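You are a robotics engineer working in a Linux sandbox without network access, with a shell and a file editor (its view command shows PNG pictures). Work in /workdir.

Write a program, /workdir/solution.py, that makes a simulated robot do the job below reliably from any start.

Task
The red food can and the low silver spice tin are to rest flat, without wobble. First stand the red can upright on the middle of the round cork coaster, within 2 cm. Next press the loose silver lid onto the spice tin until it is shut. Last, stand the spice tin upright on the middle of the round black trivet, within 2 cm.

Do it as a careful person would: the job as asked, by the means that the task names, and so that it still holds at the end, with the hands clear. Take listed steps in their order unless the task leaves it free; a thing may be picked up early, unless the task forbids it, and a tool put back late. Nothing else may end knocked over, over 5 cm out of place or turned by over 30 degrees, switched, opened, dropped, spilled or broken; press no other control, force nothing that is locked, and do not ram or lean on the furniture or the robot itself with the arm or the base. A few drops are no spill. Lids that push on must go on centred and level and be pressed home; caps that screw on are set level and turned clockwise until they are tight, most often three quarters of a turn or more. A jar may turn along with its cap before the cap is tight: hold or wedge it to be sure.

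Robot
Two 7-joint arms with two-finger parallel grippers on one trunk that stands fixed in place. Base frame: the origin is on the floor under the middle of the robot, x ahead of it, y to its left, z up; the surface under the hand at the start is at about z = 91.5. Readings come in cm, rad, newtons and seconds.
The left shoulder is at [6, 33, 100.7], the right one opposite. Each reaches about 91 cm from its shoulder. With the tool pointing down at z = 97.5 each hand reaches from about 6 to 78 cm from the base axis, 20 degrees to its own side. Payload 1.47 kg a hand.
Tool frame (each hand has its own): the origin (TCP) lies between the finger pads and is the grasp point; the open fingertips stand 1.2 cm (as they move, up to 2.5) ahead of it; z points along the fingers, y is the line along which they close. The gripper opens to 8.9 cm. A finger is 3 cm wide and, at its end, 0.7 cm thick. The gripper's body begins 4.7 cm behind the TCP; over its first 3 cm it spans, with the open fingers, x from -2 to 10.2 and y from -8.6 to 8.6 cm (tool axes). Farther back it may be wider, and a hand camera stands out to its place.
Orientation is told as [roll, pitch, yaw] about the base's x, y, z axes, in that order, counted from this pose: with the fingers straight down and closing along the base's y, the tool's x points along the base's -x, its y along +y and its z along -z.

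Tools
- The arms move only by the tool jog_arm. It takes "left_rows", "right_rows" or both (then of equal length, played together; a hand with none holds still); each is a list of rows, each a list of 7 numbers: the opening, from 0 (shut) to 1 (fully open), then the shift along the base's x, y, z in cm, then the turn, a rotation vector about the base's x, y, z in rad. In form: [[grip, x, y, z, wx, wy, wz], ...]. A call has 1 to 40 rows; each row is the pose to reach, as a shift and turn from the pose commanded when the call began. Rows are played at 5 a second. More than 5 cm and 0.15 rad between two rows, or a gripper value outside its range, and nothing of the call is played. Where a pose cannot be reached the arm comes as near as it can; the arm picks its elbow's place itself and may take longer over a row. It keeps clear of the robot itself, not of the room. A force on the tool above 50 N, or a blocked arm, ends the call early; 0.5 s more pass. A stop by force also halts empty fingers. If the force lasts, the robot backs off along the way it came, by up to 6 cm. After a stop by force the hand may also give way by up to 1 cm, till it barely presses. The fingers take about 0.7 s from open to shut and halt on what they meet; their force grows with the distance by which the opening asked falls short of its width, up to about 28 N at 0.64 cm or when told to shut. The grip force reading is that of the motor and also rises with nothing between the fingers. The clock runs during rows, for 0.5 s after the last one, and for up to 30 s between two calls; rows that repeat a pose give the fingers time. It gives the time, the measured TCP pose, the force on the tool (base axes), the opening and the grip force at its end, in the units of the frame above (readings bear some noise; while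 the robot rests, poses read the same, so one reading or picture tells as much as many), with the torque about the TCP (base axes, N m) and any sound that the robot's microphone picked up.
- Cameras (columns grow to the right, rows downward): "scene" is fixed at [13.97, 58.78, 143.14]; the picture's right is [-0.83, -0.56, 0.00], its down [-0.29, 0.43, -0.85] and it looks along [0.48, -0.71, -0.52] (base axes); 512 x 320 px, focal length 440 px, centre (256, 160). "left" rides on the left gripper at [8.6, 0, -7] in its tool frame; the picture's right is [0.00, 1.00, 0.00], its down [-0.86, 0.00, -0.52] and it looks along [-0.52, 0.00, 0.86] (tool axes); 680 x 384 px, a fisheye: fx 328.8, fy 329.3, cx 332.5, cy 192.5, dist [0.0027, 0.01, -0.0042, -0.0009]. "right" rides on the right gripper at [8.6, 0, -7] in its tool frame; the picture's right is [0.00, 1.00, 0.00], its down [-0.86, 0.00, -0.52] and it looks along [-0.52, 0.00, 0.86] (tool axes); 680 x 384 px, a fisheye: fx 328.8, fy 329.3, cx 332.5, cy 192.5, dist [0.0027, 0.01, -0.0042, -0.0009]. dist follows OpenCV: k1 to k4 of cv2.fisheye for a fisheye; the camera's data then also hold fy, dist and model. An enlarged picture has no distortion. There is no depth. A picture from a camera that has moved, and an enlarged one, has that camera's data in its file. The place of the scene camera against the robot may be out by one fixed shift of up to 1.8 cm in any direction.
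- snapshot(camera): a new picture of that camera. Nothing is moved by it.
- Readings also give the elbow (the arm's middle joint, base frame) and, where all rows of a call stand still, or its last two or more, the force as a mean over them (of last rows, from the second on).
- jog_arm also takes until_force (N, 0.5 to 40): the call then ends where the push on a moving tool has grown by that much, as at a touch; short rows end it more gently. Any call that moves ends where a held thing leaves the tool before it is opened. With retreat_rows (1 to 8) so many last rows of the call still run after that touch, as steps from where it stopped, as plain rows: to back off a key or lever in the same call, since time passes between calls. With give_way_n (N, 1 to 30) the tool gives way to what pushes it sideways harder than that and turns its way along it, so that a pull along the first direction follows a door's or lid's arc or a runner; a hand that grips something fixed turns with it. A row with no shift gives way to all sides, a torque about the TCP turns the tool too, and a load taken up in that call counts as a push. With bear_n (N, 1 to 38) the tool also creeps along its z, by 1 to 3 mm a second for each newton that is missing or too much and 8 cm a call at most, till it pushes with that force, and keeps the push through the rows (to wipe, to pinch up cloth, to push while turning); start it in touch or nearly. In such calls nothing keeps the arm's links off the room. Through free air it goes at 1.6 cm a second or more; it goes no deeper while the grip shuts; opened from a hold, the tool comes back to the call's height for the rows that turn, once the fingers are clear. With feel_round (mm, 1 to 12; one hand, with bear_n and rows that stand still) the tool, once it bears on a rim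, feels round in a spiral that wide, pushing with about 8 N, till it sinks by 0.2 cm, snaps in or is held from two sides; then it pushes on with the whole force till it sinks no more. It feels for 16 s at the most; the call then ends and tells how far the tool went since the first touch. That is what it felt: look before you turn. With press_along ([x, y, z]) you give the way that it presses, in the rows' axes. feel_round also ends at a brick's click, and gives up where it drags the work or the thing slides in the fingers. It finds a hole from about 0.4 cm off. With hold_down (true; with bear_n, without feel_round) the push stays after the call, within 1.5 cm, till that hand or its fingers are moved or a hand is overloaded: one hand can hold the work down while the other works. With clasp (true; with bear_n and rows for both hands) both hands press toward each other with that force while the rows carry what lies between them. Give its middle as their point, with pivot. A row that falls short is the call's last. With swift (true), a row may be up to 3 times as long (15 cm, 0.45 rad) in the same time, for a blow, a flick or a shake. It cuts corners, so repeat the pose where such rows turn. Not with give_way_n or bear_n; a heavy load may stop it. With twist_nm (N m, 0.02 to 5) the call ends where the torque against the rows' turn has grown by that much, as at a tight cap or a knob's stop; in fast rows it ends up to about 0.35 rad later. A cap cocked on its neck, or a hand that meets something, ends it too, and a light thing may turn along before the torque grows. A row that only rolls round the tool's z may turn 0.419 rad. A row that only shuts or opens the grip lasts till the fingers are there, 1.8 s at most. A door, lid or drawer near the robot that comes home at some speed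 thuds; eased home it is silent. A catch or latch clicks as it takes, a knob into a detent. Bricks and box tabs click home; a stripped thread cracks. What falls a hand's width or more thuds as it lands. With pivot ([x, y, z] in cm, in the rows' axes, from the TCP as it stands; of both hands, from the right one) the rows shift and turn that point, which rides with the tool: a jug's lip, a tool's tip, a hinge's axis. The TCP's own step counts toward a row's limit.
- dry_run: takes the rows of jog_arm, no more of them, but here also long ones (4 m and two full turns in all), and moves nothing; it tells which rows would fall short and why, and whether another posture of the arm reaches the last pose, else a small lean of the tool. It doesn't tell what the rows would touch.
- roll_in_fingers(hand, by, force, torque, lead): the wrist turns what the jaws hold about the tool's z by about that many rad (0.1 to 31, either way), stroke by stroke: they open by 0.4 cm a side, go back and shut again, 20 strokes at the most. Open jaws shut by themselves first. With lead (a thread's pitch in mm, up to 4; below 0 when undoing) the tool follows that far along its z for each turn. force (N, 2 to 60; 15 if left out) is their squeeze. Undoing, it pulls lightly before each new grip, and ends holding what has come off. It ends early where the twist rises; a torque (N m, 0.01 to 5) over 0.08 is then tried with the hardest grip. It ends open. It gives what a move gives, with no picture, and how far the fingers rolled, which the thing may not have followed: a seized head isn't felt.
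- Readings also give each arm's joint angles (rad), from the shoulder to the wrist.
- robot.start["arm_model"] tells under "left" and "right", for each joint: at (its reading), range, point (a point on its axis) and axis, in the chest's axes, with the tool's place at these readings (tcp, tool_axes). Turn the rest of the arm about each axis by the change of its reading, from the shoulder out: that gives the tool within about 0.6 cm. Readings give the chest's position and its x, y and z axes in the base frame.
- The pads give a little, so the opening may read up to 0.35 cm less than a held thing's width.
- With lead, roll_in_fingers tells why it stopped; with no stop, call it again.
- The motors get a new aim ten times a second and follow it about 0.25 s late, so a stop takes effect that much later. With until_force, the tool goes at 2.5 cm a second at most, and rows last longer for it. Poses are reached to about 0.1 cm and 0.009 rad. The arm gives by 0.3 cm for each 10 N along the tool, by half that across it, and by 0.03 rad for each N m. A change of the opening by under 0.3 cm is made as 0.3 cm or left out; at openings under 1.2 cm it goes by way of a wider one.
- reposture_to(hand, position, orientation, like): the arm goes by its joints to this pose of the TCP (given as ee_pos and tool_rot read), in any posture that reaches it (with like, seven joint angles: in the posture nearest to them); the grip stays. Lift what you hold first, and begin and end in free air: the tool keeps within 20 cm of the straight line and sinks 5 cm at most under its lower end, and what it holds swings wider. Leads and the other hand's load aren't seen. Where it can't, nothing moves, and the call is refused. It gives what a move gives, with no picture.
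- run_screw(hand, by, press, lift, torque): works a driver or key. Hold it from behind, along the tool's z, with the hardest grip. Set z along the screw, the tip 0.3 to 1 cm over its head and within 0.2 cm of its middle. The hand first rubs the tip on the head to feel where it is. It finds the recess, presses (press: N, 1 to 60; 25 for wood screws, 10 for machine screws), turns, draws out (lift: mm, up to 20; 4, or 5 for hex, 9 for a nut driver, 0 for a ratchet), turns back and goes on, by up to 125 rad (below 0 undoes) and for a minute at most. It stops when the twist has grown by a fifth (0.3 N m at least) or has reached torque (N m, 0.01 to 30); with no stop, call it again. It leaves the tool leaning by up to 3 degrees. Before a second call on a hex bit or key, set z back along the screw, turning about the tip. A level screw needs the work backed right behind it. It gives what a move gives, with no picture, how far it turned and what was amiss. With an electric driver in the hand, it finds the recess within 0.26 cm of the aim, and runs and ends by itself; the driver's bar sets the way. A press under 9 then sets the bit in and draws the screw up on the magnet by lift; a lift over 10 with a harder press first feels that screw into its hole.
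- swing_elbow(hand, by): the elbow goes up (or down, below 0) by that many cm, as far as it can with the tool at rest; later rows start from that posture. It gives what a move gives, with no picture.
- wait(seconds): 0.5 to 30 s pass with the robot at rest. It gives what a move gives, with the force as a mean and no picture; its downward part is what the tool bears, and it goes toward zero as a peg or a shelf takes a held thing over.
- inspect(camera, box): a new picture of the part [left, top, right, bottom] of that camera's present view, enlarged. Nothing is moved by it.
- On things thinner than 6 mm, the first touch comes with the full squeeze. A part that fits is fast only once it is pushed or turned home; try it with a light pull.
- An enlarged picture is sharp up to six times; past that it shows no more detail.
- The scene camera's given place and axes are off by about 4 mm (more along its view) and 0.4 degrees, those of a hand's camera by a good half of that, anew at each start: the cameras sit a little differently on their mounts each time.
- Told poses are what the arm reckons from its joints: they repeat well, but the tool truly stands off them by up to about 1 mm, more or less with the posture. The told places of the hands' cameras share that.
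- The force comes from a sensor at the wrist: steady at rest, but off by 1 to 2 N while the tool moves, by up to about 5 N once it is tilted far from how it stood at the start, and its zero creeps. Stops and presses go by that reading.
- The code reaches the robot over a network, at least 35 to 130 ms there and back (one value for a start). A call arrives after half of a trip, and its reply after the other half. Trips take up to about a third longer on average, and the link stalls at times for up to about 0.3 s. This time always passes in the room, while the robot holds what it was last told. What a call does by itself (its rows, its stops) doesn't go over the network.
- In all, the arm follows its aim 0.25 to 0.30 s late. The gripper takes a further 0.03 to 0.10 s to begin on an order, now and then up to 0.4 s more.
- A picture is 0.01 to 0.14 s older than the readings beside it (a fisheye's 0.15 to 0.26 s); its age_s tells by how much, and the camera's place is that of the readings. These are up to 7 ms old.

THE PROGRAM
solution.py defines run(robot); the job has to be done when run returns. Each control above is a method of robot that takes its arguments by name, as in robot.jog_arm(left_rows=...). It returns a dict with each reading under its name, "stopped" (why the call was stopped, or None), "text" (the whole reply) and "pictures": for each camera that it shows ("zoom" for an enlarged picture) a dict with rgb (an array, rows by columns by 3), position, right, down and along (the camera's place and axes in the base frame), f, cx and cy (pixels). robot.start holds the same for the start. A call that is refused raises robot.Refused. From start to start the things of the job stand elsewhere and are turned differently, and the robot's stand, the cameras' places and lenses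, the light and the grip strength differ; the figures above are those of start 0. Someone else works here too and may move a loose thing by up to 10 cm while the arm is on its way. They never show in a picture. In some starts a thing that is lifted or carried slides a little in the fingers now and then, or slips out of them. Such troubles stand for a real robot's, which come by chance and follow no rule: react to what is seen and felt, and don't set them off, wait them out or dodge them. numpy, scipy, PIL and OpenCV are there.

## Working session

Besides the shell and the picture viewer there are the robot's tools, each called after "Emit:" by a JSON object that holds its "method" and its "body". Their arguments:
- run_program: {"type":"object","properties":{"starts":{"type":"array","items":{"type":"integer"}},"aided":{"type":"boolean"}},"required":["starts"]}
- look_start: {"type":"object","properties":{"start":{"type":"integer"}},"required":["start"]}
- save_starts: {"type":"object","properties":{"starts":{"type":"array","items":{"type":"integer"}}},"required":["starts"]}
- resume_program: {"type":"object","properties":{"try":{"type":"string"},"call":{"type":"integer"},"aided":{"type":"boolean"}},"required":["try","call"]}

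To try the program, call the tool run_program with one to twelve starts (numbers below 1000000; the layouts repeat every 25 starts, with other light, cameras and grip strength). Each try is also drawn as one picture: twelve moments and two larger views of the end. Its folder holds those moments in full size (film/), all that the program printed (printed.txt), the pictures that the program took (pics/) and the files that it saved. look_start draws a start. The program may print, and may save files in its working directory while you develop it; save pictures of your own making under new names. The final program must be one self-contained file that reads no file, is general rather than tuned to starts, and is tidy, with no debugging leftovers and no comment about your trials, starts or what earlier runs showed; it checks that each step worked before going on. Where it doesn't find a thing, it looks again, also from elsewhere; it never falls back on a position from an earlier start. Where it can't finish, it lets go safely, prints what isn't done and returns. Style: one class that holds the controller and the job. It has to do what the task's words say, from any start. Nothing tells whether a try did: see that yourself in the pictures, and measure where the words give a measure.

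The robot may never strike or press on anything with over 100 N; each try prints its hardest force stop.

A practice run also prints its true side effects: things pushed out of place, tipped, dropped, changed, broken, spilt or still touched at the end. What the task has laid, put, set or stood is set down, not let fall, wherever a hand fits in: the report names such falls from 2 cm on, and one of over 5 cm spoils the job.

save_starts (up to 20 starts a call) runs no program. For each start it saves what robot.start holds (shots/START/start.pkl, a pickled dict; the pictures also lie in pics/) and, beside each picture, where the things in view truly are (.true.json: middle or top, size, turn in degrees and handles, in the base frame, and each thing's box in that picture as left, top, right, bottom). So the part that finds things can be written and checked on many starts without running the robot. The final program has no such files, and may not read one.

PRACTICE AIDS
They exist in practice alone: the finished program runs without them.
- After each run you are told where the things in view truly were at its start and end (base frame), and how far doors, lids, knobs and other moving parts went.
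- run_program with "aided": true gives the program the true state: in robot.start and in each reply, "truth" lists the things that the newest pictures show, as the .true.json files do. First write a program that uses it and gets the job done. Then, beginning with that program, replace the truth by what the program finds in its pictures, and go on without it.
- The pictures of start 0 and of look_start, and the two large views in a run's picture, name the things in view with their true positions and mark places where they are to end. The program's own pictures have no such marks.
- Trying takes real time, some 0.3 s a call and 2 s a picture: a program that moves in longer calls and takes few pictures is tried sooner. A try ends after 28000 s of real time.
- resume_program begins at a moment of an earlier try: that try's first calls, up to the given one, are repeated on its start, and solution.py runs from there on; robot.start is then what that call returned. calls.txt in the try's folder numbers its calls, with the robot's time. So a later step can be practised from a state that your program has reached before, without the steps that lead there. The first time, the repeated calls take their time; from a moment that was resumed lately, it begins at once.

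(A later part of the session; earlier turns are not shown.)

```bash
cd /workdir && ls -la . dev runs && cat dev/aided1.py
```

```text
.:
total 60
drwxr-xr-x  8 agent agent  4096 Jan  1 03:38 .
drwxr-xr-x 22 root  root   4096 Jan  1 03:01 ..
drwxr-xr-x  2 agent agent  4096 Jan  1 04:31 dev
-rw-r--r--  1 agent agent   360 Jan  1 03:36 mont.py
drwxr-xr-x  2 agent agent  4096 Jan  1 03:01 pics
drwxr-xr-x 31 agent agent  4096 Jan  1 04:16 runs
drwxr-xr-x 42 agent agent  4096 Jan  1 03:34 shots
-rw-r--r--  1 agent agent 19531 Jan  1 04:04 solution.py
drwxr-xr-x  3 agent agent  4096 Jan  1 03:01 start0
-rw-r--r--  1 agent agent   710 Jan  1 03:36 tab.py
drwxr-xr-x  2 agent agent  4096 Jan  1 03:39 v

dev:
total 72
drwxr-xr-x 2 agent agent  4096 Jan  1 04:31 .
drwxr-xr-x 8 agent agent  4096 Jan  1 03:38 ..
-rw-r--r-- 1 agent agent 19531 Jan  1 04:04 aided1.py
-rw-r--r-- 1 agent agent  4881 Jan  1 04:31 cal.pkl
-rw-r--r-- 1 agent agent  1470 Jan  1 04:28 fing0.py
-rw-r--r-- 1 agent agent   593 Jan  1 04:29 fing1.py
-rw-r--r-- 1 agent agent  2280 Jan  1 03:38 lib0.py
-rw-r--r-- 1 agent agent  3583 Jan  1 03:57 lib1.py
-rw-r--r-- 1 agent agent  1546 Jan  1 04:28 per0.py
-rw-r--r-- 1 agent agent  4864 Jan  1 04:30 per1.py
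-rw-r--r-- 1 agent agent   819 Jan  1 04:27 show.py
-rw-r--r-- 1 agent agent   747 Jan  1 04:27 slide.py

runs:
total 124
drwxr-xr-x 31 agent agent 4096 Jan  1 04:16 .
drwxr-xr-x  8 agent agent 4096 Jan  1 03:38 ..
drwxr-xr-x  3 agent agent 4096 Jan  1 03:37 003_start8
drwxr-xr-x  4 agent agent 4096 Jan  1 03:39 004_start0
drwxr-xr-x  4 agent agent 4096 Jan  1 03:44 005_start12
drwxr-xr-x  4 agent agent 4096 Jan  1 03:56 006_start12
drwxr-xr-x  4 agent agent 4096 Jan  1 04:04 007_start13
drwxr-xr-x  4 agent agent 4096 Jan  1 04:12 008_start100
drwxr-xr-x  4 agent agent 4096 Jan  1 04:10 008_start101
drwxr-xr-x  4 agent agent 4096 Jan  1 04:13 008_start102
drwxr-xr-x  4 agent agent 4096 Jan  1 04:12 008_start103
drwxr-xr-x  4 agent agent 4096 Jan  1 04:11 008_start104
drwxr-xr-x  4 agent agent 4096 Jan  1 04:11 008_start105
drwxr-xr-x  4 agent agent 4096 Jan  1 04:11 008_start106
drwxr-xr-x  4 agent agent 4096 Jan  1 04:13 008_start107
drwxr-xr-x  4 agent agent 4096 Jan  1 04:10 008_start108
drwxr-xr-x  4 agent agent 4096 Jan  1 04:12 008_start109
drwxr-xr-x  4 agent agent 4096 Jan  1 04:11 008_start110
drwxr-xr-x  4 agent agent 4096 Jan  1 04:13 008_start111
drwxr-xr-x  4 agent agent 4096 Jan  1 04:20 009_start112
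drwxr-xr-x  4 agent agent 4096 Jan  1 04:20 009_start114
drwxr-xr-x  4 agent agent 4096 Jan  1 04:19 009_start115
drwxr-xr-x  4 agent agent 4096 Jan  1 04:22 009_start116
drwxr-xr-x  4 agent agent 4096 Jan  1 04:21 009_start117
drwxr-xr-x  4 agent agent 4096 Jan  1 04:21 009_start118
drwxr-xr-x  4 agent agent 4096 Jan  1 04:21 009_start119
drwxr-xr-x  4 agent agent 4096 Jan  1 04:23 009_start120
drwxr-xr-x  4 agent agent 4096 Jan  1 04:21 009_start121
drwxr-xr-x  4 agent agent 4096 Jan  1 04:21 009_start122
drwxr-xr-x  4 agent agent 4096 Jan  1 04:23 009_start123
drwxr-xr-x  4 agent agent 4096 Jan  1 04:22 009_start124
import pickle
import numpy as np
from scipy.spatial import ConvexHull
from scipy.spatial.transform import Rotation

TABLE = 91.5
_print = print
def print(*a):
    with open("log.txt", "a") as f:
        _print(*a, file=f)
    if a[0] in ("MOVED", "LOST", "LOST lid", "SHUT", "END"):
        _print(*a)
HANDS = ("left", "right")
SIDE = {"left": 1, "right": -1}
DOWN = np.diag([-1.0, 1.0, -1.0])
RADIUS = {"can": 3.75, "coaster": 5.0, "tin": 4.0, "lid": 4.15, "trivet": 9.0}
HEIGHT = {"can": 11.0, "coaster": 0.8, "tin": 4.6, "lid": 1.2, "trivet": 1.8}
NAMES = {"can": "can of tomatoes", "coaster": "cork coaster", "tin": "spice tin", "lid": "spice tin lid", "trivet": "trivet"}
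DEPTH = {"can": 2.8, "tin": 1.6, "lid": -0.45}
LEANS = (0.0, 0.2, 0.35, 0.5, 0.62, 0.75)


def axes(pose):
    c, s, cl, sl = np.cos(pose[3]), np.sin(pose[3]), np.cos(pose[4]), np.sin(pose[4])
    return np.array([[-c * cl, -s, -c * sl], [-s * cl, c, -s * sl], [sl, 0.0, -cl]])


def shifted(pose, by):
    return np.r_[pose[:3] + by, pose[3:]]


def backed(pose, by):
    return shifted(pose, -by * axes(pose)[:, 2])


def outline():
    pts = [(x, s * y, z) for z, y in ((1.3, 5.2), (-0.7, 5.6), (-2.7, 6.1), (-3.7, 7.2), (-4.7, 8.6), (-7.7, 8.6))
           for s in (-1, 1) for x in (-1.6, 0, 1.6)]
    pts += [(x, y, -4.7) for x in (-2, 2, 6, 8, 10.5) for y in (-2.5, 0, 2.5)]
    pts += [(x, y, -5.5) for x in (-2, 2) for y in (-6, 6)]
    pts += [(12, y, -7.5) for y in (-2.5, 2.5)]
    pts += [(4.4 * np.cos(a), 5.6 * np.sin(a), z) for z in (-8, -12, -16, -21) for a in np.arange(8) * np.pi / 4]
    return np.array(pts, float)


GRIPPER = outline()


class Job:
    def __init__(self, robot):
        self.robot = robot
        self.now = robot.start
        self.grip = {h: 1.0 for h in HANDS}
        self.things = {}
        self.truth = {}
        self.n = 0
        self.shut = False
        self.snapped = False
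        self.shoulder = {h: np.array(robot.start["chest position"]) + robot.start["arm_model"][h]["point"][0] for h in HANDS}
        self.take(robot.start)

    def take(self, reply):
        if "left_ee_pos" in reply:
            self.now = reply
        for t in reply.get("truth") or []:
            key = t["name"] if t["name"] in NAMES.values() else (t["name"], tuple(np.round(np.array(t.get("centre", [0, 0, 0])[:2]) / 4)))
            self.truth[key] = t
        if "snap" in str(reply.get("heard", "")):
            self.snapped = True
        return reply

    def log(self, tag, hand):
        r = self.now
        extra = [l[:90] for l in r["text"].split("\n") if not l.startswith(("left_", "right_", "chest", "time", "left joints", "right joints"))]
        print(f"{r['time']:6.1f} {tag} {hand[0]}", r[hand + "_ee_pos"], r[hand + "_tool_rot"], "F", r[hand + "_wrist_force"], "w", r[hand + "_width"], extra or "")

    def picture(self, hand, tag):
        pic = self.take(self.robot.snapshot(camera=hand))["pictures"][hand]
        self.n += 1
        pickle.dump(dict(pic=pic, hand=hand, truth=dict(self.truth), read={k: v for k, v in self.now.items() if k not in ("pictures", "truth", "arm_model")}), open(f"p{self.n:03d}_{tag}.pkl", "wb"))
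        for k, n in NAMES.items():
            if n in self.truth:
                t = self.truth[n]
                new = np.array([*t["centre"][:2], t["foot_top_z"][1]])
                if k in self.things and np.abs(new - self.things[k]).max() > 0.25 or t["tilt"]:
                    print("     truth", tag, k, new, "tilt", t["tilt"])
                self.things[k] = new
        return pic

    def heading(self, hand, p):
        return np.arctan2(p[1] - self.shoulder[hand][1], p[0] - self.shoulder[hand][0])

    def pose(self, hand):
        p, (_, lean, yaw) = self.now[hand + "_ee_pos"], self.now[hand + "_tool_rot"]
        guess = self.heading(hand, p) + SIDE[hand] * (self.now[hand + "_joint angles"][6] + np.pi)
        return np.array([*p, yaw + 2 * np.pi * np.round((guess - yaw) / (2 * np.pi)), lean])

    def slack(self, hand, pose):
        z = axes(pose)[:, 2]
        arm = pose[:3] - self.shoulder[hand] - 24.7 * z
        along = arm @ z
        return 64.8 - np.hypot(along, np.linalg.norm(arm - along * z) - 7.6)

    def pulled_in(self, hand, pose, margin=0.8):
        for _ in range(60):
            short = margin - self.slack(hand, pose)
            if short <= 0:
                break
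            a = self.heading(hand, pose)
            pose = shifted(pose, -max(short, 0.1) * np.array([np.cos(a), np.sin(a), 0]))
        return pose

    def obstacles(self, skip=()):
        rows = [(*p[:2], RADIUS[k], p[2]) for k, p in self.things.items() if k not in skip]
        rows += [(*t["centre"][:2], 5.1, 96.7) for t in self.truth.values() if "ramekin" in t["name"]]
        return np.array(rows, float).reshape(-1, 4)

    def clearance(self, hand, pose, obstacles, load=None):
        R = axes(pose)
        pts = [pose[:3] + GRIPPER @ R.T]
        wrist = pose[:3] - 24.7 * R[:, 2]
        pts.append(self.shoulder[hand] + np.outer(np.linspace(0.55, 1, 8), wrist - self.shoulder[hand]) - [0, 0, 4.5])
        if load is not None:
            radius, drop = load
            a = np.arange(12) * np.pi / 6
            pts.append(pose[:3] + np.c_[radius * np.cos(a), radius * np.sin(a), np.full(12, -drop)])
        pts = np.vstack(pts)
        side = np.hypot(pts[:, None, 0] - obstacles[:, 0], pts[:, None, 1] - obstacles[:, 1]) - obstacles[:, 2]
        return np.maximum(side, 1.5 * (pts[:, None, 2] - obstacles[:, 3])).min(initial=9.0)

    @staticmethod
    def between(points, step, turn=0.14):
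        out = []
            n = max(1, int(np.ceil(max(np.linalg.norm((b - a)[:3]) / step, np.linalg.norm((b - a)[3:]) / turn))))
            out += [a + (b - a) * k / n for k in range(1, n + 1)]
        return out

    def play(self, hand, poses, tag="", **options):
        poses = list(poses)
        while poses:
            start = self.pose(hand)
            base = Rotation.from_euler("xyz", self.now[hand + "_tool_rot"]).as_matrix() @ DOWN
            rows = []
            while poses and len(rows) < 40 and (not rows or abs(poses[0][3] - start[3]) < 2.9):
                p = poses.pop(0)
                turn = Rotation.from_matrix(axes(p) @ base.T).as_rotvec()
                rows.append([self.grip[hand], *map(float, p[:3] - start[:3]), *map(float, turn)])
            reply = self.take(self.robot.jog_arm(**{hand + "_rows": rows}, **options))
            if reply["stopped"]:
                self.log(tag, hand)
                return False
        self.log(tag, hand)
        return True

    def move(self, hand, goal, step=2.0, tag="", **options):
        return self.play(hand, self.between([self.pose(hand), goal], step, 0.12) + [goal], tag, **options)

    def hold(self, hand, rows=1, grip=None, tag="", **options):
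        if grip is not None:
            self.grip[hand] = grip
        r = self.take(self.robot.jog_arm(**{hand + "_rows": [[self.grip[hand], 0, 0, 0, 0, 0, 0]] * rows}, **options))
        self.log(tag, hand)
        return r

    def route(self, hand, start, goal, skip=(), load=None):
        obstacles = self.obstacles(skip)
        low = max(start[2], goal[2])
        mid = (start + goal) / 2
        way = goal[:2] - start[:2]
        across = np.array([-way[1], way[0], 0]) / (np.linalg.norm(way) + 1e-6)
        best = None
        for rise, swerve in sorted(((r, s) for r in (0, 3, 6, 10, 15) for s in (0, 4, -4, 8, -8, 13, -13, 18, -18)), key=lambda c: 3 * c[0] + abs(c[1])):
            points = [start] + [np.r_[p[:2], low + rise, p[3:]] for p in (start, shifted(mid, swerve * across), goal)] + [goal]
            path = [self.pulled_in(hand, p, min(0.8, self.slack(hand, start), self.slack(hand, goal))) for p in self.between(points, 2.5, 0.3)]
            ends = min(self.clearance(hand, p, obstacles, load) for p in (start, goal))
            gap = min(self.clearance(hand, p, obstacles, load) for p in path)
            if best is None or gap > best[0] + 0.1:
                best = gap, path, (rise, swerve)
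            if gap >= min(1.5, ends - 0.1):
                best = gap, path, (rise, swerve)
                break
        print("     route", np.round(best[0], 1), best[2])
        return best[1]

    def travel(self, hand, goal, skip=(), load=None, tag="travel"):
        start = self.pose(hand)
        path = self.route(hand, start, goal, skip, load)
        thin = self.resample([start] + path, 2.0 if load else 3.5, 0.1 if load else 0.135)
        return self.play(hand, thin + [goal], tag)

    @staticmethod
    def resample(points, step, turn):
        points = np.array(points)
        d = np.diff(points, axis=0)
        s = np.r_[0, np.cumsum(np.maximum(np.linalg.norm(d[:, :3], axis=1) / step, np.linalg.norm(d[:, 3:], axis=1) / turn) + 1e-6)]
        at = np.linspace(0, s[-1], int(np.ceil(s[-1])) + 1)[1:]
        return list(np.stack([np.interp(at, s, points[:, i]) for i in range(5)], 1))

    def polar(self, hand, radius, heading, z, twist=np.pi, lean=0.0):
        a = SIDE[hand] * heading
        return np.array([*(self.shoulder[hand][:2] + radius * np.array([np.cos(a), np.sin(a)])), z, a + SIDE[hand] * twist, lean])

    def park(self, hand):
        self.travel(hand, self.polar(hand, 30, 0.35, TABLE + 28), tag="park")

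    def stance(self, hand, point, lean, skip, hover=7.0):
        """Cheapest yaw at which the hand can work at this point: (cost, pose) or None."""
        obstacles = self.obstacles(skip)
        obstacles = obstacles[np.hypot(*(obstacles[:, :2] - point[:2]).T) < 35]
        best = None
        for twist in np.pi + np.arange(-16, 17) * np.pi / 18:
            pose = np.r_[point, self.heading(hand, point) + SIDE[hand] * twist, lean]
            slack = min(self.slack(hand, shifted(pose, [0, 0, 3.0])), self.slack(hand, backed(pose, hover)), self.slack(hand, pose))
            if slack < 0.8:
                continue
            gap = self.clearance(hand, pose, obstacles)
            cost = 6 * lean + 0.3 * abs(twist - np.pi) + 2 * max(0, 2.5 - gap) ** 2 + 0.5 * max(0, 3 - slack)
            if best is None or cost < best[0]:
                best = cost, pose
        return best

    def plan(self, kind, place, hands=HANDS, leans=LEANS, skip=()):
        """Hand and poses to take a thing and to put it with its top at `place`."""
        best = None
        for hand in hands:
            for lean in leans:
                a = self.stance(hand, self.things[kind] - [0, 0, DEPTH[kind]], lean, (kind, *skip), 7 + DEPTH[kind])
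                b = a and self.stance(hand, place - [0, 0, DEPTH[kind]], lean, (kind, *skip), 7 + DEPTH[kind])
                if b and (best is None or a[0] + b[0] < best[0]):
                    best = a[0] + b[0], hand, a[1], b[1]
        print("     plan", kind, best and (round(best[0], 2), best[1], np.round(best[2], 2), np.round(best[3], 2)))
        return best

    def use(self, hand):
        other = HANDS[hand == "left"]
        if np.linalg.norm(self.pose(other)[:3] - self.polar(other, 30, 0.35, TABLE + 28)[:3]) > 2:
            self.park(other)

    def pick(self, hand, kind, pose, spin=False):
        self.use(hand)
        self.grip[hand] = 1.0
        over = lambda d: backed(np.r_[self.things[kind], pose[3:]], d)
        self.travel(hand, over(7.0))
        was = self.things[kind].copy()
        self.picture(hand, kind + "_hover")
        if np.linalg.norm(was - self.things[kind]) > 1:
            print("MOVED", kind, was, self.things[kind])
            return False
        if spin:
            here = over(7.0)
            for t in (-2.1, 2.1):
                self.move(hand, np.r_[here[:3], self.heading(hand, here) + SIDE[hand] * (np.pi + t), here[4]], tag="spin")
                self.picture(hand, kind + "_spin")
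            self.move(hand, here)
        self.move(hand, over(2.8), tag="near")
        self.picture(hand, kind + "_near")
        if np.linalg.norm(was - self.things[kind]) > 1:
            print("MOVED", kind, was, self.things[kind])
            self.move(hand, self.pulled_in(hand, shifted(self.pose(hand), [0, 0, 5])))
            return False
        goal = np.r_[self.things[kind] - [0, 0, DEPTH[kind]], pose[3:]]
        if not self.move(hand, goal, 0.5, tag="down", until_force=4):
            self.move(hand, over(7.0))
            return False
        self.picture(hand, kind + "_around")
        self.hold(hand, 1, 0.0, tag="close")
        return True

    def leave(self, hand, kind, depth):
        self.hold(hand, 1, 1.0, tag="open")
        self.move(hand, self.pulled_in(hand, backed(self.pose(hand), 7 + depth)), 1.0, tag="leave")
        self.picture(hand, kind + "_left")

    def carry(self, kind, base, plan, lift, spin=False):
        _, hand, a, b = plan
        if not self.pick(hand, kind, a, spin):
            return False
        drop = HEIGHT[kind] - DEPTH[kind]
        skip = (kind, "lid") if kind == "tin" and self.shut else (kind,)
        p = self.pose(hand)
        target = lambda: self.things[base].copy() if isinstance(base, str) else base
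        z = max(p[2], target()[2] + drop) + lift
        ok = self.move(hand, np.r_[p[:2], z, p[3:]], 1.0, tag="lift")
        if ok:
            self.picture(hand, kind + "_lifted")
            ok = self.travel(hand, np.r_[target()[:2], z, b[3:]], skip, (RADIUS[kind], drop), tag="carry")
        if ok:
            was = target()
            self.picture(hand, kind + "_over")
            if np.linalg.norm(was - target()) > 0.5:
                print("MOVED", base, was, target())
                ok = self.travel(hand, np.r_[target()[:2], z, b[3:]], skip, (RADIUS[kind], drop), tag="carry")
        if ok and self.now[hand + "_width"] > 6:
            self.move(hand, np.r_[target()[:2], target()[2] + drop - 0.8, b[3:]], 0.3, tag="set", until_force=3)
        else:
            print("LOST", kind)
            self.picture(hand, kind + "_lost")
        self.leave(hand, kind, DEPTH[kind])
        return ok

    def work_spot(self):
        a = np.arange(12) * np.pi / 6
        rim = np.vstack([p[:2] + RADIUS[k] * np.c_[np.cos(a), np.sin(a)] for k, p in self.things.items()])
        hull = ConvexHull(rim).equations
        obstacles = self.obstacles(("tin",))
        best = None
        for x in np.arange(rim[:, 0].min(), rim[:, 0].max(), 1.0):
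            for y in np.arange(rim[:, 1].min(), rim[:, 1].max(), 1.0):
                if (hull @ [x, y, 1]).max() > -2:
                    continue
                pose = np.array([x, y, TABLE + 12, 0, 0])
                reach = max(min(self.slack(h, pose), self.slack(h, np.r_[self.things["trivet"][:2], pose[2:]])) for h in HANDS)
                reach = min(reach, max(min(self.slack(h, pose), self.slack(h, np.r_[self.things["lid"][:2], TABLE + 5, 0, 0]) + 3) for h in HANDS))
                gap = (np.hypot(obstacles[:, 0] - x, obstacles[:, 1] - y) - obstacles[:, 2] - 4 - 0.25 * (obstacles[:, 3] - TABLE)).min()
                cost = 0.05 * np.hypot(x - self.things["tin"][0], y - self.things["tin"][1]) + max(0, 3 - reach) ** 2 + max(0, 4 - gap) ** 2
                if best is None or cost < best[0]:
                    best = cost, np.array([x, y, TABLE])
        print("     spot", best)
        return best[1]

    def fit_lid(self, plan):
        _, hand, a, b = plan
        self.use(hand)
        self.travel(hand, np.r_[self.things["tin"] + [0, 0, 7], b[3:]])
        self.picture(hand, "tin_hover")
        if not self.pick(hand, "lid", a):
            return False
        drop = 1.2 - DEPTH["lid"]
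        p = self.pose(hand)
        ok = self.move(hand, shifted(p, [0, 0, 2]), 1.0, tag="lift")
        self.picture(hand, "lid_lifted")
        z = self.things["tin"][2] + drop + 1.2
        b = np.r_[self.things["tin"][:2], z, b[3:]]
        aside = shifted(b, -4.5 * axes(b)[:, 0])
        ok = ok and self.travel(hand, aside, ("lid",), (4.2, drop), tag="carry")
        self.picture(hand, "lid_aside")
        if ok and self.now[hand + "_width"] > 6:
            b[:2] = self.things["tin"][:2]
            ok = self.travel(hand, b, ("lid",), (4.2, drop), tag="carry")
            self.picture(hand, "lid_over")
        if not ok or self.now[hand + "_width"] < 6:
            print("LOST lid")
            self.picture(hand, "lid_lost")
            self.leave(hand, "lid", 0)
            return False
        b[:2] = self.things["tin"][:2] - (self.things["lid"][:2] - self.pose(hand)[:2])
        self.move(hand, shifted(b, [0, 0, -0.7]), tag="aim")
        self.move(hand, shifted(b, [0, 0, -0.7]), tag="aim")
        self.move(hand, shifted(b, [0, 0, -2.5]), 0.15, tag="seat", until_force=2)
        print("     seat height", round(self.pose(hand)[2] - p[2], 2))
        self.picture(hand, "lid_seated")
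        self.hold(hand, 1, 1.0, tag="open")
        self.move(hand, shifted(self.pose(hand), [0, 0, 4]), 1.0)
        self.picture(hand, "lid_on")
        self.hold(hand, 1, 0.0, tag="fist")
        self.move(hand, np.r_[self.things["lid"] + [0, 0, 1.5], b[3:]], 0.3, tag="touch", until_force=4)
        for f in (15, 26, 38):
            self.hold(hand, 5, bear_n=f, tag=f"press{f}")
        self.move(hand, np.r_[self.things["lid"] + [0, 0, 7], b[3:]], 1.0)
        self.move(hand, np.r_[self.things["lid"] + [0, 0, 7], b[3:]], 1.0)
        self.hold(hand, 1, 1.0)
        self.picture(hand, "lid_pressed")
        self.shut = self.snapped
        print("SHUT", self.shut, self.things["lid"], self.things["tin"])
        return self.shut

    def survey(self):
        for hand in HANDS:
            self.n += 1
            pickle.dump(dict(pic=self.robot.start["pictures"][hand], hand=hand, truth=dict(self.truth), read={k: v for k, v in self.now.items() if k not in ("pictures", "truth", "arm_model")}), open(f"p{self.n:03d}_start.pkl", "wb"))
        for hand, heading, radius in (("right", 0.1, 45), ("left", -0.45, 48), ("left", 0.45, 45), ("right", -0.45, 48)):
            self.travel(hand, self.polar(hand, radius, heading, TABLE + 29, np.pi, 0.72), tag="survey")
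            self.picture(hand, "survey")

    def run(self):
        self.survey()
        T = self.things
        spin = True
        for _ in range(3):
            if np.hypot(*(T["can"] - T["coaster"])[:2]) > 0.7:
                self.carry("can", "coaster", self.plan("can", T["coaster"] + [0, 0, 11]), 1.5, spin)
        for _ in range(5):
            if self.shut or self.truth[NAMES["lid"]]["tilt"]:
                break
            plan = self.plan("lid", T["tin"] + [0, 0, 0.4], leans=(0.0,), skip=("tin",) * 0)
            onward = self.plan("tin", T["trivet"] + [0, 0, 4.6])
            if plan is None or onward is None or onward[0] > 6:
                spot = self.work_spot()
                self.carry("tin", spot, self.plan("tin", spot + [0, 0, 4.6]), 2.5)
                continue
            self.fit_lid(plan)
        for _ in range(3):
            if self.shut and np.hypot(*(T["tin"] - T["trivet"])[:2]) > 0.7:
                lid = T.pop("lid", None)
                plan = self.plan("tin", T["trivet"] + [0, 0, 4.6], skip=("lid",))
                self.use(plan[1])
                self.travel(plan[1], np.r_[T["trivet"] + [0, 0, 12], plan[3][3:]])
                self.picture(plan[1], "trivet_hover")
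                self.carry("tin", "trivet", plan, 1.2)
        for hand in HANDS:
            self.park(hand)
        print("END", {k: v.tolist() for k, v in T.items()}, self.shut)


def run(robot):
    Job(robot).run()
```

```bash
cd /workdir && cat dev/show.py dev/per0.py dev/per1.py dev/slide.py; nproc; free -g
```

```text
import cv2,numpy as np,pickle,glob,sys
def load(f): return pickle.load(open(f,'rb'))
def sheet(ims,cols,out='v/a.png',scale=1):
    h=max(i.shape[0] for i in ims); w=max(i.shape[1] for i in ims)
    ims=[np.pad(i,((0,h-i.shape[0]),(0,w-i.shape[1]),(0,0))) for i in ims]
    while len(ims)%cols: ims.append(np.zeros_like(ims[0]))
    im=np.vstack([np.hstack(ims[i:i+cols]) for i in range(0,len(ims),cols)])
    if scale!=1: im=cv2.resize(im,None,fx=scale,fy=scale,interpolation=cv2.INTER_AREA)
    cv2.imwrite(out,im)
def lab(im,t):
    im=np.ascontiguousarray(im); cv2.putText(im,t,(4,14),0,0.5,(0,255,255),1); return im
if __name__=='__main__':
    fs=[f for p in sys.argv[3:] for f in sorted(glob.glob(p))]
    sheet([lab(load(f)['pic']['rgb'][:,:,::-1],f[5:]) for f in fs],int(sys.argv[1]),scale=float(sys.argv[2]))
import cv2,numpy as np,pickle,glob
from show import *
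N={"can": "can of tomatoes", "coaster": "cork coaster", "tin": "spice tin", "lid": "spice tin lid", "trivet": "trivet"}
def project(pic,P):
    d=np.asarray(P,float)-pic['position']
    x,y,z=d@pic['right'],d@pic['down'],d@pic['along']
    if pic.get('model')=='fisheye':
        r=np.hypot(x,y)+1e-9; th=np.arctan2(r,z); k=pic['dist']; t2=th*th
        s=th*(1+t2*(k[0]+t2*(k[1]+t2*(k[2]+t2*k[3]))))/r
    else: s=1/z
    return np.stack([pic['cx']+pic['f']*x*s,pic['cy']+pic.get('fy',pic['f'])*y*s],-1).astype(np.float32)
def top(p,k):
    t=p['truth'][N[k]]; return np.array([*t['centre'][:2],t['foot_top_z'][1]])
if __name__=='__main__':
    ims=[]
    for tag,k in (('lid_near','lid'),('lid_aside','lid'),('tin_hover','tin'),('lid_aside','tin'),('can_hover','can')):
      for s in (100,103,105,112,116,122):
        f=sorted(glob.glob(f'runs/00[89]_start{s}/p*{tag}.pkl'))[0]
        p=load(f); c=top(p,k); pic=p['pic']
        ex=np.array([-pic['right'][1],pic['right'][0],0]); ey=np.array([*pic['right'][:2],0])
        g=np.linspace(-5.2,5.2,260)
        P=c+g[None,:,None]*ey-g[:,None,None]*ex
        im=cv2.remap(pic['rgb'][:,:,::-1],project(pic,P),None,cv2.INTER_CUBIC)
        im=np.clip(im*1.5,0,255).astype(np.uint8)
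        for a in np.arange(16)*np.pi/8:
            r={'lid':4.1,'tin':3.9,'can':3.75}[k]*25
            cv2.circle(im,(int(round(129.5+r*np.cos(a))),int(round(129.5+r*np.sin(a)))),1,(0,255,0),-1)
        ims.append(lab(im,f'{s} {tag} {k}'))
    sheet(ims,6)
import cv2,numpy as np,pickle,glob
from scipy.ndimage import gaussian_filter1d
from scipy.optimize import least_squares
from scipy.spatial.transform import Rotation
from show import *
N={"can": "can of tomatoes", "coaster": "cork coaster", "tin": "spice tin", "lid": "spice tin lid", "trivet": "trivet"}
CAMERA_AT=np.array([8.6,0,-7.1])
CAMERA_AXES=np.array([[0,1,0],[-0.856,0,-0.517],[-0.517,0,0.856]]).T
def top(p,k):
    t=p['truth'][N[k]]; return np.array([*t['centre'][:2],t['foot_top_z'][1]])
def to_pixels(lens,d):
    r=np.hypot(d[...,0],d[...,1])+1e-9; a=np.arctan2(r,d[...,2]); k=lens['dist']; q=a*a
    s=a*(1+q*(k[0]+q*(k[1]+q*(k[2]+q*k[3]))))/r
    return np.stack([lens['cx']+lens['f']*d[...,0]*s,lens['cy']+lens['fy']*d[...,1]*s],-1).astype(np.float32)
def in_camera(points,mount):
    return (points-CAMERA_AT-mount[:3])@CAMERA_AXES@Rotation.from_rotvec(mount[3:]).as_matrix()
# finger edges: start, end (x, y beyond the pad's face, z), and a direction that leads off the finger
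EDGES=np.array([
 [[1.1,0,1.1],[-1.1,0,1.1],[0,0,1]],
 [[-1.45,0,0.7],[-1.45,0,-2.0],[-1,0,0]],
 [[1.55,0.35,1.2],[1.55,0.7,1.2],[0,0,1]],
 [[1.55,0.85,1.0],[1.55,0.85,-0.1],[0,1,0]],
 [[1.55,0.95,-0.6],[1.55,0.95,-2.2],[0,1,0]]],float)
def finger_points(width,off=np.zeros(5),n=(12,12,4,6,8)):
    P,D,T,I=[],[],[],[]
    for i,((a,b,d),m) in enumerate(zip(EDGES,n)):
        for s in(-1,1):
            for t in np.linspace(0,1,m):
                P.append((a+(b-a)*t+d*off[i]+[0,width/2,0])*[1,s,1]); D.append(d*[1,s,1]); T.append((b-a)*[1,s,1]); I.append(i)
    return np.array(P),np.array(D),np.array(T),np.array(I)
def finger_edges(lens,grey,width,off=np.zeros(5),mount=None):
    P,D,T,I=finger_points(width,off)
    pix=lambda P,m:to_pixels(lens,in_camera(P,m))
    z=np.zeros(6)
    t=pix(P+0.01*T,z)-pix(P,z); n=np.c_[t[:,1],-t[:,0]]; n/=np.linalg.norm(n,axis=1,keepdims=True)
    n*=np.sign(((pix(P+0.1*D,z)-pix(P,z))*n).sum(1))[:,None]
    def rise(img,uv,h): return cv2.remap(img,(uv+h*n).astype(np.float32),None,cv2.INTER_LINEAR,borderMode=cv2.BORDER_REPLICATE)-cv2.remap(img,(uv-h*n).astype(np.float32),None,cv2.INTER_LINEAR,borderMode=cv2.BORDER_REPLICATE)
    if mount is None:
        g=np.arange(-1,1.01,0.08); S=np.stack(np.meshgrid(g,g,g),-1).reshape(-1,3)
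        sc=np.clip(rise(cv2.GaussianBlur(np.log(grey+5),(0,0),1.0),pix(P-S[:,None],z),2.0),-0.3,0.4).mean(1)
        mount=np.r_[S[sc.argmax()],0,0,0]
    o=np.arange(-4,4.01,0.1)
    uv=pix(P,mount)
    R=gaussian_filter1d(rise(grey,uv+o[:,None,None]*n,0.7),5,axis=0)
    k=R.argmax(0)
    return mount,uv+o[k][:,None]*n,n,R.max(0)
def calibrate(lens,grey,width,off=np.zeros(5)):
    mount=None; P=finger_points(width,off)[0]
    for _ in range(2):
        mount,uv,n,st=finger_edges(lens,grey,width,off,mount)
        res=lambda m:((to_pixels64(lens,in_camera(P,m))-uv)*n).sum(1)
        mount=least_squares(lambda m:np.r_[res(m)/0.5,m[:3]/0.5,m[3:]/0.003],mount,loss='soft_l1',x_scale=[.1]*3+[.003]*3).x
    return mount,uv,n,res(mount)
def to_pixels64(lens,d):
    r=np.hypot(d[...,0],d[...,1])+1e-9; a=np.arctan2(r,d[...,2]); k=lens['dist']; q=a*a
    s=a*(1+q*(k[0]+q*(k[1]+q*(k[2]+q*k[3]))))/r
    return np.stack([lens['cx']+lens['f']*d[...,0]*s,lens['cy']+lens['fy']*d[...,1]*s],-1)
RUNS=sorted(glob.glob('runs/00[789]_*'))
def pics(d): return [(f.split('/')[-1][5:-4],load(f)) for f in sorted(glob.glob(d+'/p0*.pkl'))]
if __name__=='__main__':
    data=[]
    for d in RUNS:
        ps=pics(d)
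        for h in('left','right'):
            q=[p for t,p in ps if p['hand']==h and t in('start','survey')]
            grey=np.mean([p['pic']['rgb'].astype(np.float32).mean(2) for p in q],0); w=q[-1]['read'][h+'_width']
            data.append((d,h,q[0]['pic'],grey,w))
    off=np.zeros(5); I=finger_points(8.9)[3]
    for it in range(3):
        out=[calibrate(l,g,w,off) for d,h,l,g,w in data]
        M=np.array([o[0] for o in out])
        def res(x):
            off=x[:5]; M=x[5:].reshape(-1,6); r=[]
            for (d,h,l,g,w),o,m in zip(data,out,M):
                r+=[((to_pixels64(l,in_camera(finger_points(w,off)[0],m))-o[1])*o[2]).sum(1)/0.5,m[:3]/0.25,m[3:]/0.003]
            return np.concatenate(r)
        from scipy.sparse import lil_matrix
        nb=len(I)+6; J=lil_matrix((nb*len(data),5+6*len(data))); J[:,:5]=1
        for i in range(len(data)): J[i*nb:(i+1)*nb,5+6*i:11+6*i]=1
        x=least_squares(res,np.r_[off,M.ravel()],jac_sparsity=J,loss='soft_l1',x_scale='jac',max_nfev=25).x
        off=x[:5]; print(off.round(3),'rms',np.round([np.sqrt((o[3]**2).mean()) for o in out],2).max(),np.median([np.sqrt((o[3]**2).mean()) for o in out]))
    print(M.mean(0).round(4),M.std(0).round(4),np.abs(M).max(0).round(3))
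    print(np.mean([o[3] for o in out],0).round(1))
    pickle.dump((off,{(d,h):o[0] for (d,h,*_),o in zip(data,out)}),open('dev/cal.pkl','wb'))
import pickle,glob,sys,numpy as np
N={"can": "can of tomatoes", "tin": "spice tin", "lid": "spice tin lid"}
for d in sorted(glob.glob('runs/00[89]*')):
    out=[];ref=None
    for f in sorted(glob.glob(d+'/p0*.pkl')):
        tag=f.split('/')[-1][5:-4]
        if tag.split('_')[-1] not in('around','lifted','over'): continue
        p=pickle.load(open(f,'rb')); k=tag[:3]; h=p['hand']
        dz=p['truth'][N[k]]['centre'][2]-p['read'][h+'_ee_pos'][2]
        if tag.endswith('around'): ref=dz; out.append(f"| {k} L{p['read'][h+'_tool_rot'][1]:.1f}")
        else: out.append(f"{dz-ref:.1f}"+(f" w{p['read'][h+'_width']}" if tag.endswith('over') and k=='tin' else ''))
    print(d[-3:],' '.join(out).replace('-0.0','0').replace('0.0','0')[:150])
2
               total        used        free      shared  buff/cache   available
Mem:               3           0           3           0           0           3
Swap:              0           0           0
```

```bash
cd /workdir && python3 dev/show.py 3 0.75 'runs/008_start100/p00[1-9]*.pkl' && ls runs/008_start100 runs/009_start124 && du -sh runs; df -h . | tail -1
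```

```text
runs/008_start100:
calls.txt
film
film.png
log.txt
p001_start.pkl
p002_start.pkl
p003_survey.pkl
p004_survey.pkl
p005_survey.pkl
p006_survey.pkl
p007_can_hover.pkl
p008_can_spin.pkl
p009_can_spin.pkl
p010_can_near.pkl
p011_can_around.pkl
p012_can_lifted.pkl
p013_can_over.pkl
p014_can_left.pkl
p015_tin_hover.pkl
p016_tin_near.pkl
p017_tin_around.pkl
p018_tin_lifted.pkl
p019_tin_over.pkl
p020_tin_left.pkl
p021_tin_hover.pkl
p022_lid_hover.pkl
p023_lid_near.pkl
p024_lid_around.pkl
p025_lid_lifted.pkl
p026_lid_aside.pkl
p027_lid_over.pkl
p028_lid_seated.pkl
p029_lid_on.pkl
p030_lid_pressed.pkl
p031_trivet_hover.pkl
p032_tin_hover.pkl
p033_tin_near.pkl
p034_tin_around.pkl
p035_tin_lifted.pkl
p036_tin_over.pkl
p037_tin_left.pkl
pics
printed.txt
solution.py

runs/009_start124:
calls.txt
film
film.png
log.txt
p001_start.pkl
p002_start.pkl
p003_survey.pkl
p004_survey.pkl
p005_survey.pkl
p006_survey.pkl
p007_can_hover.pkl
p008_can_spin.pkl
p009_can_spin.pkl
p010_can_near.pkl
p011_can_around.pkl
p012_can_lifted.pkl
p013_can_over.pkl
p014_can_left.pkl
p015_tin_hover.pkl
p016_tin_near.pkl
p017_tin_around.pkl
p018_tin_lifted.pkl
p019_tin_over.pkl
p020_tin_left.pkl
p021_tin_hover.pkl
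p022_lid_hover.pkl
p023_lid_near.pkl
p024_lid_around.pkl
p025_lid_lifted.pkl
p026_lid_aside.pkl
p027_lid_over.pkl
p028_lid_seated.pkl
p029_lid_on.pkl
p030_lid_pressed.pkl
p031_trivet_hover.pkl
p032_tin_hover.pkl
p033_tin_near.pkl
p034_tin_around.pkl
p035_tin_lifted.pkl
p036_tin_over.pkl
p037_tin_left.pkl
pics
printed.txt
solution.py
1.2G	runs
/dev/vda        252G  2.7G   79G   4% /
```

View /workdir/v/a.png

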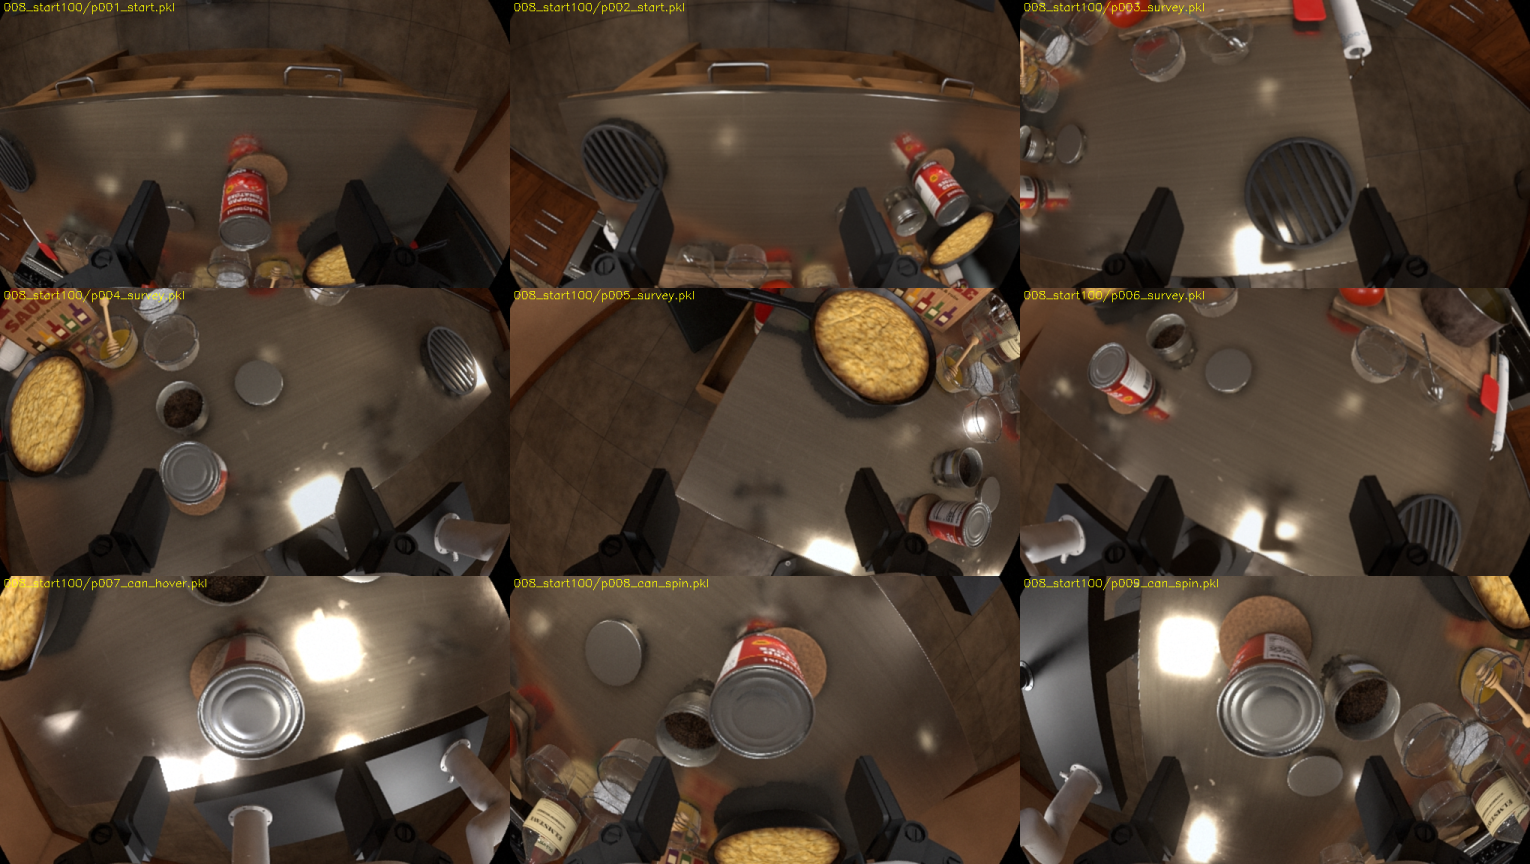

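```bash
cd /workdir && python3 dev/show.py 4 0.6 'runs/008_start100/p01[0-7]*.pkl' 'runs/008_start100/p018*.pkl' 'runs/008_start100/p02[1-9]*.pkl' 'runs/008_start100/p03[0-7]*.pkl'
```

```text
(no output)
```

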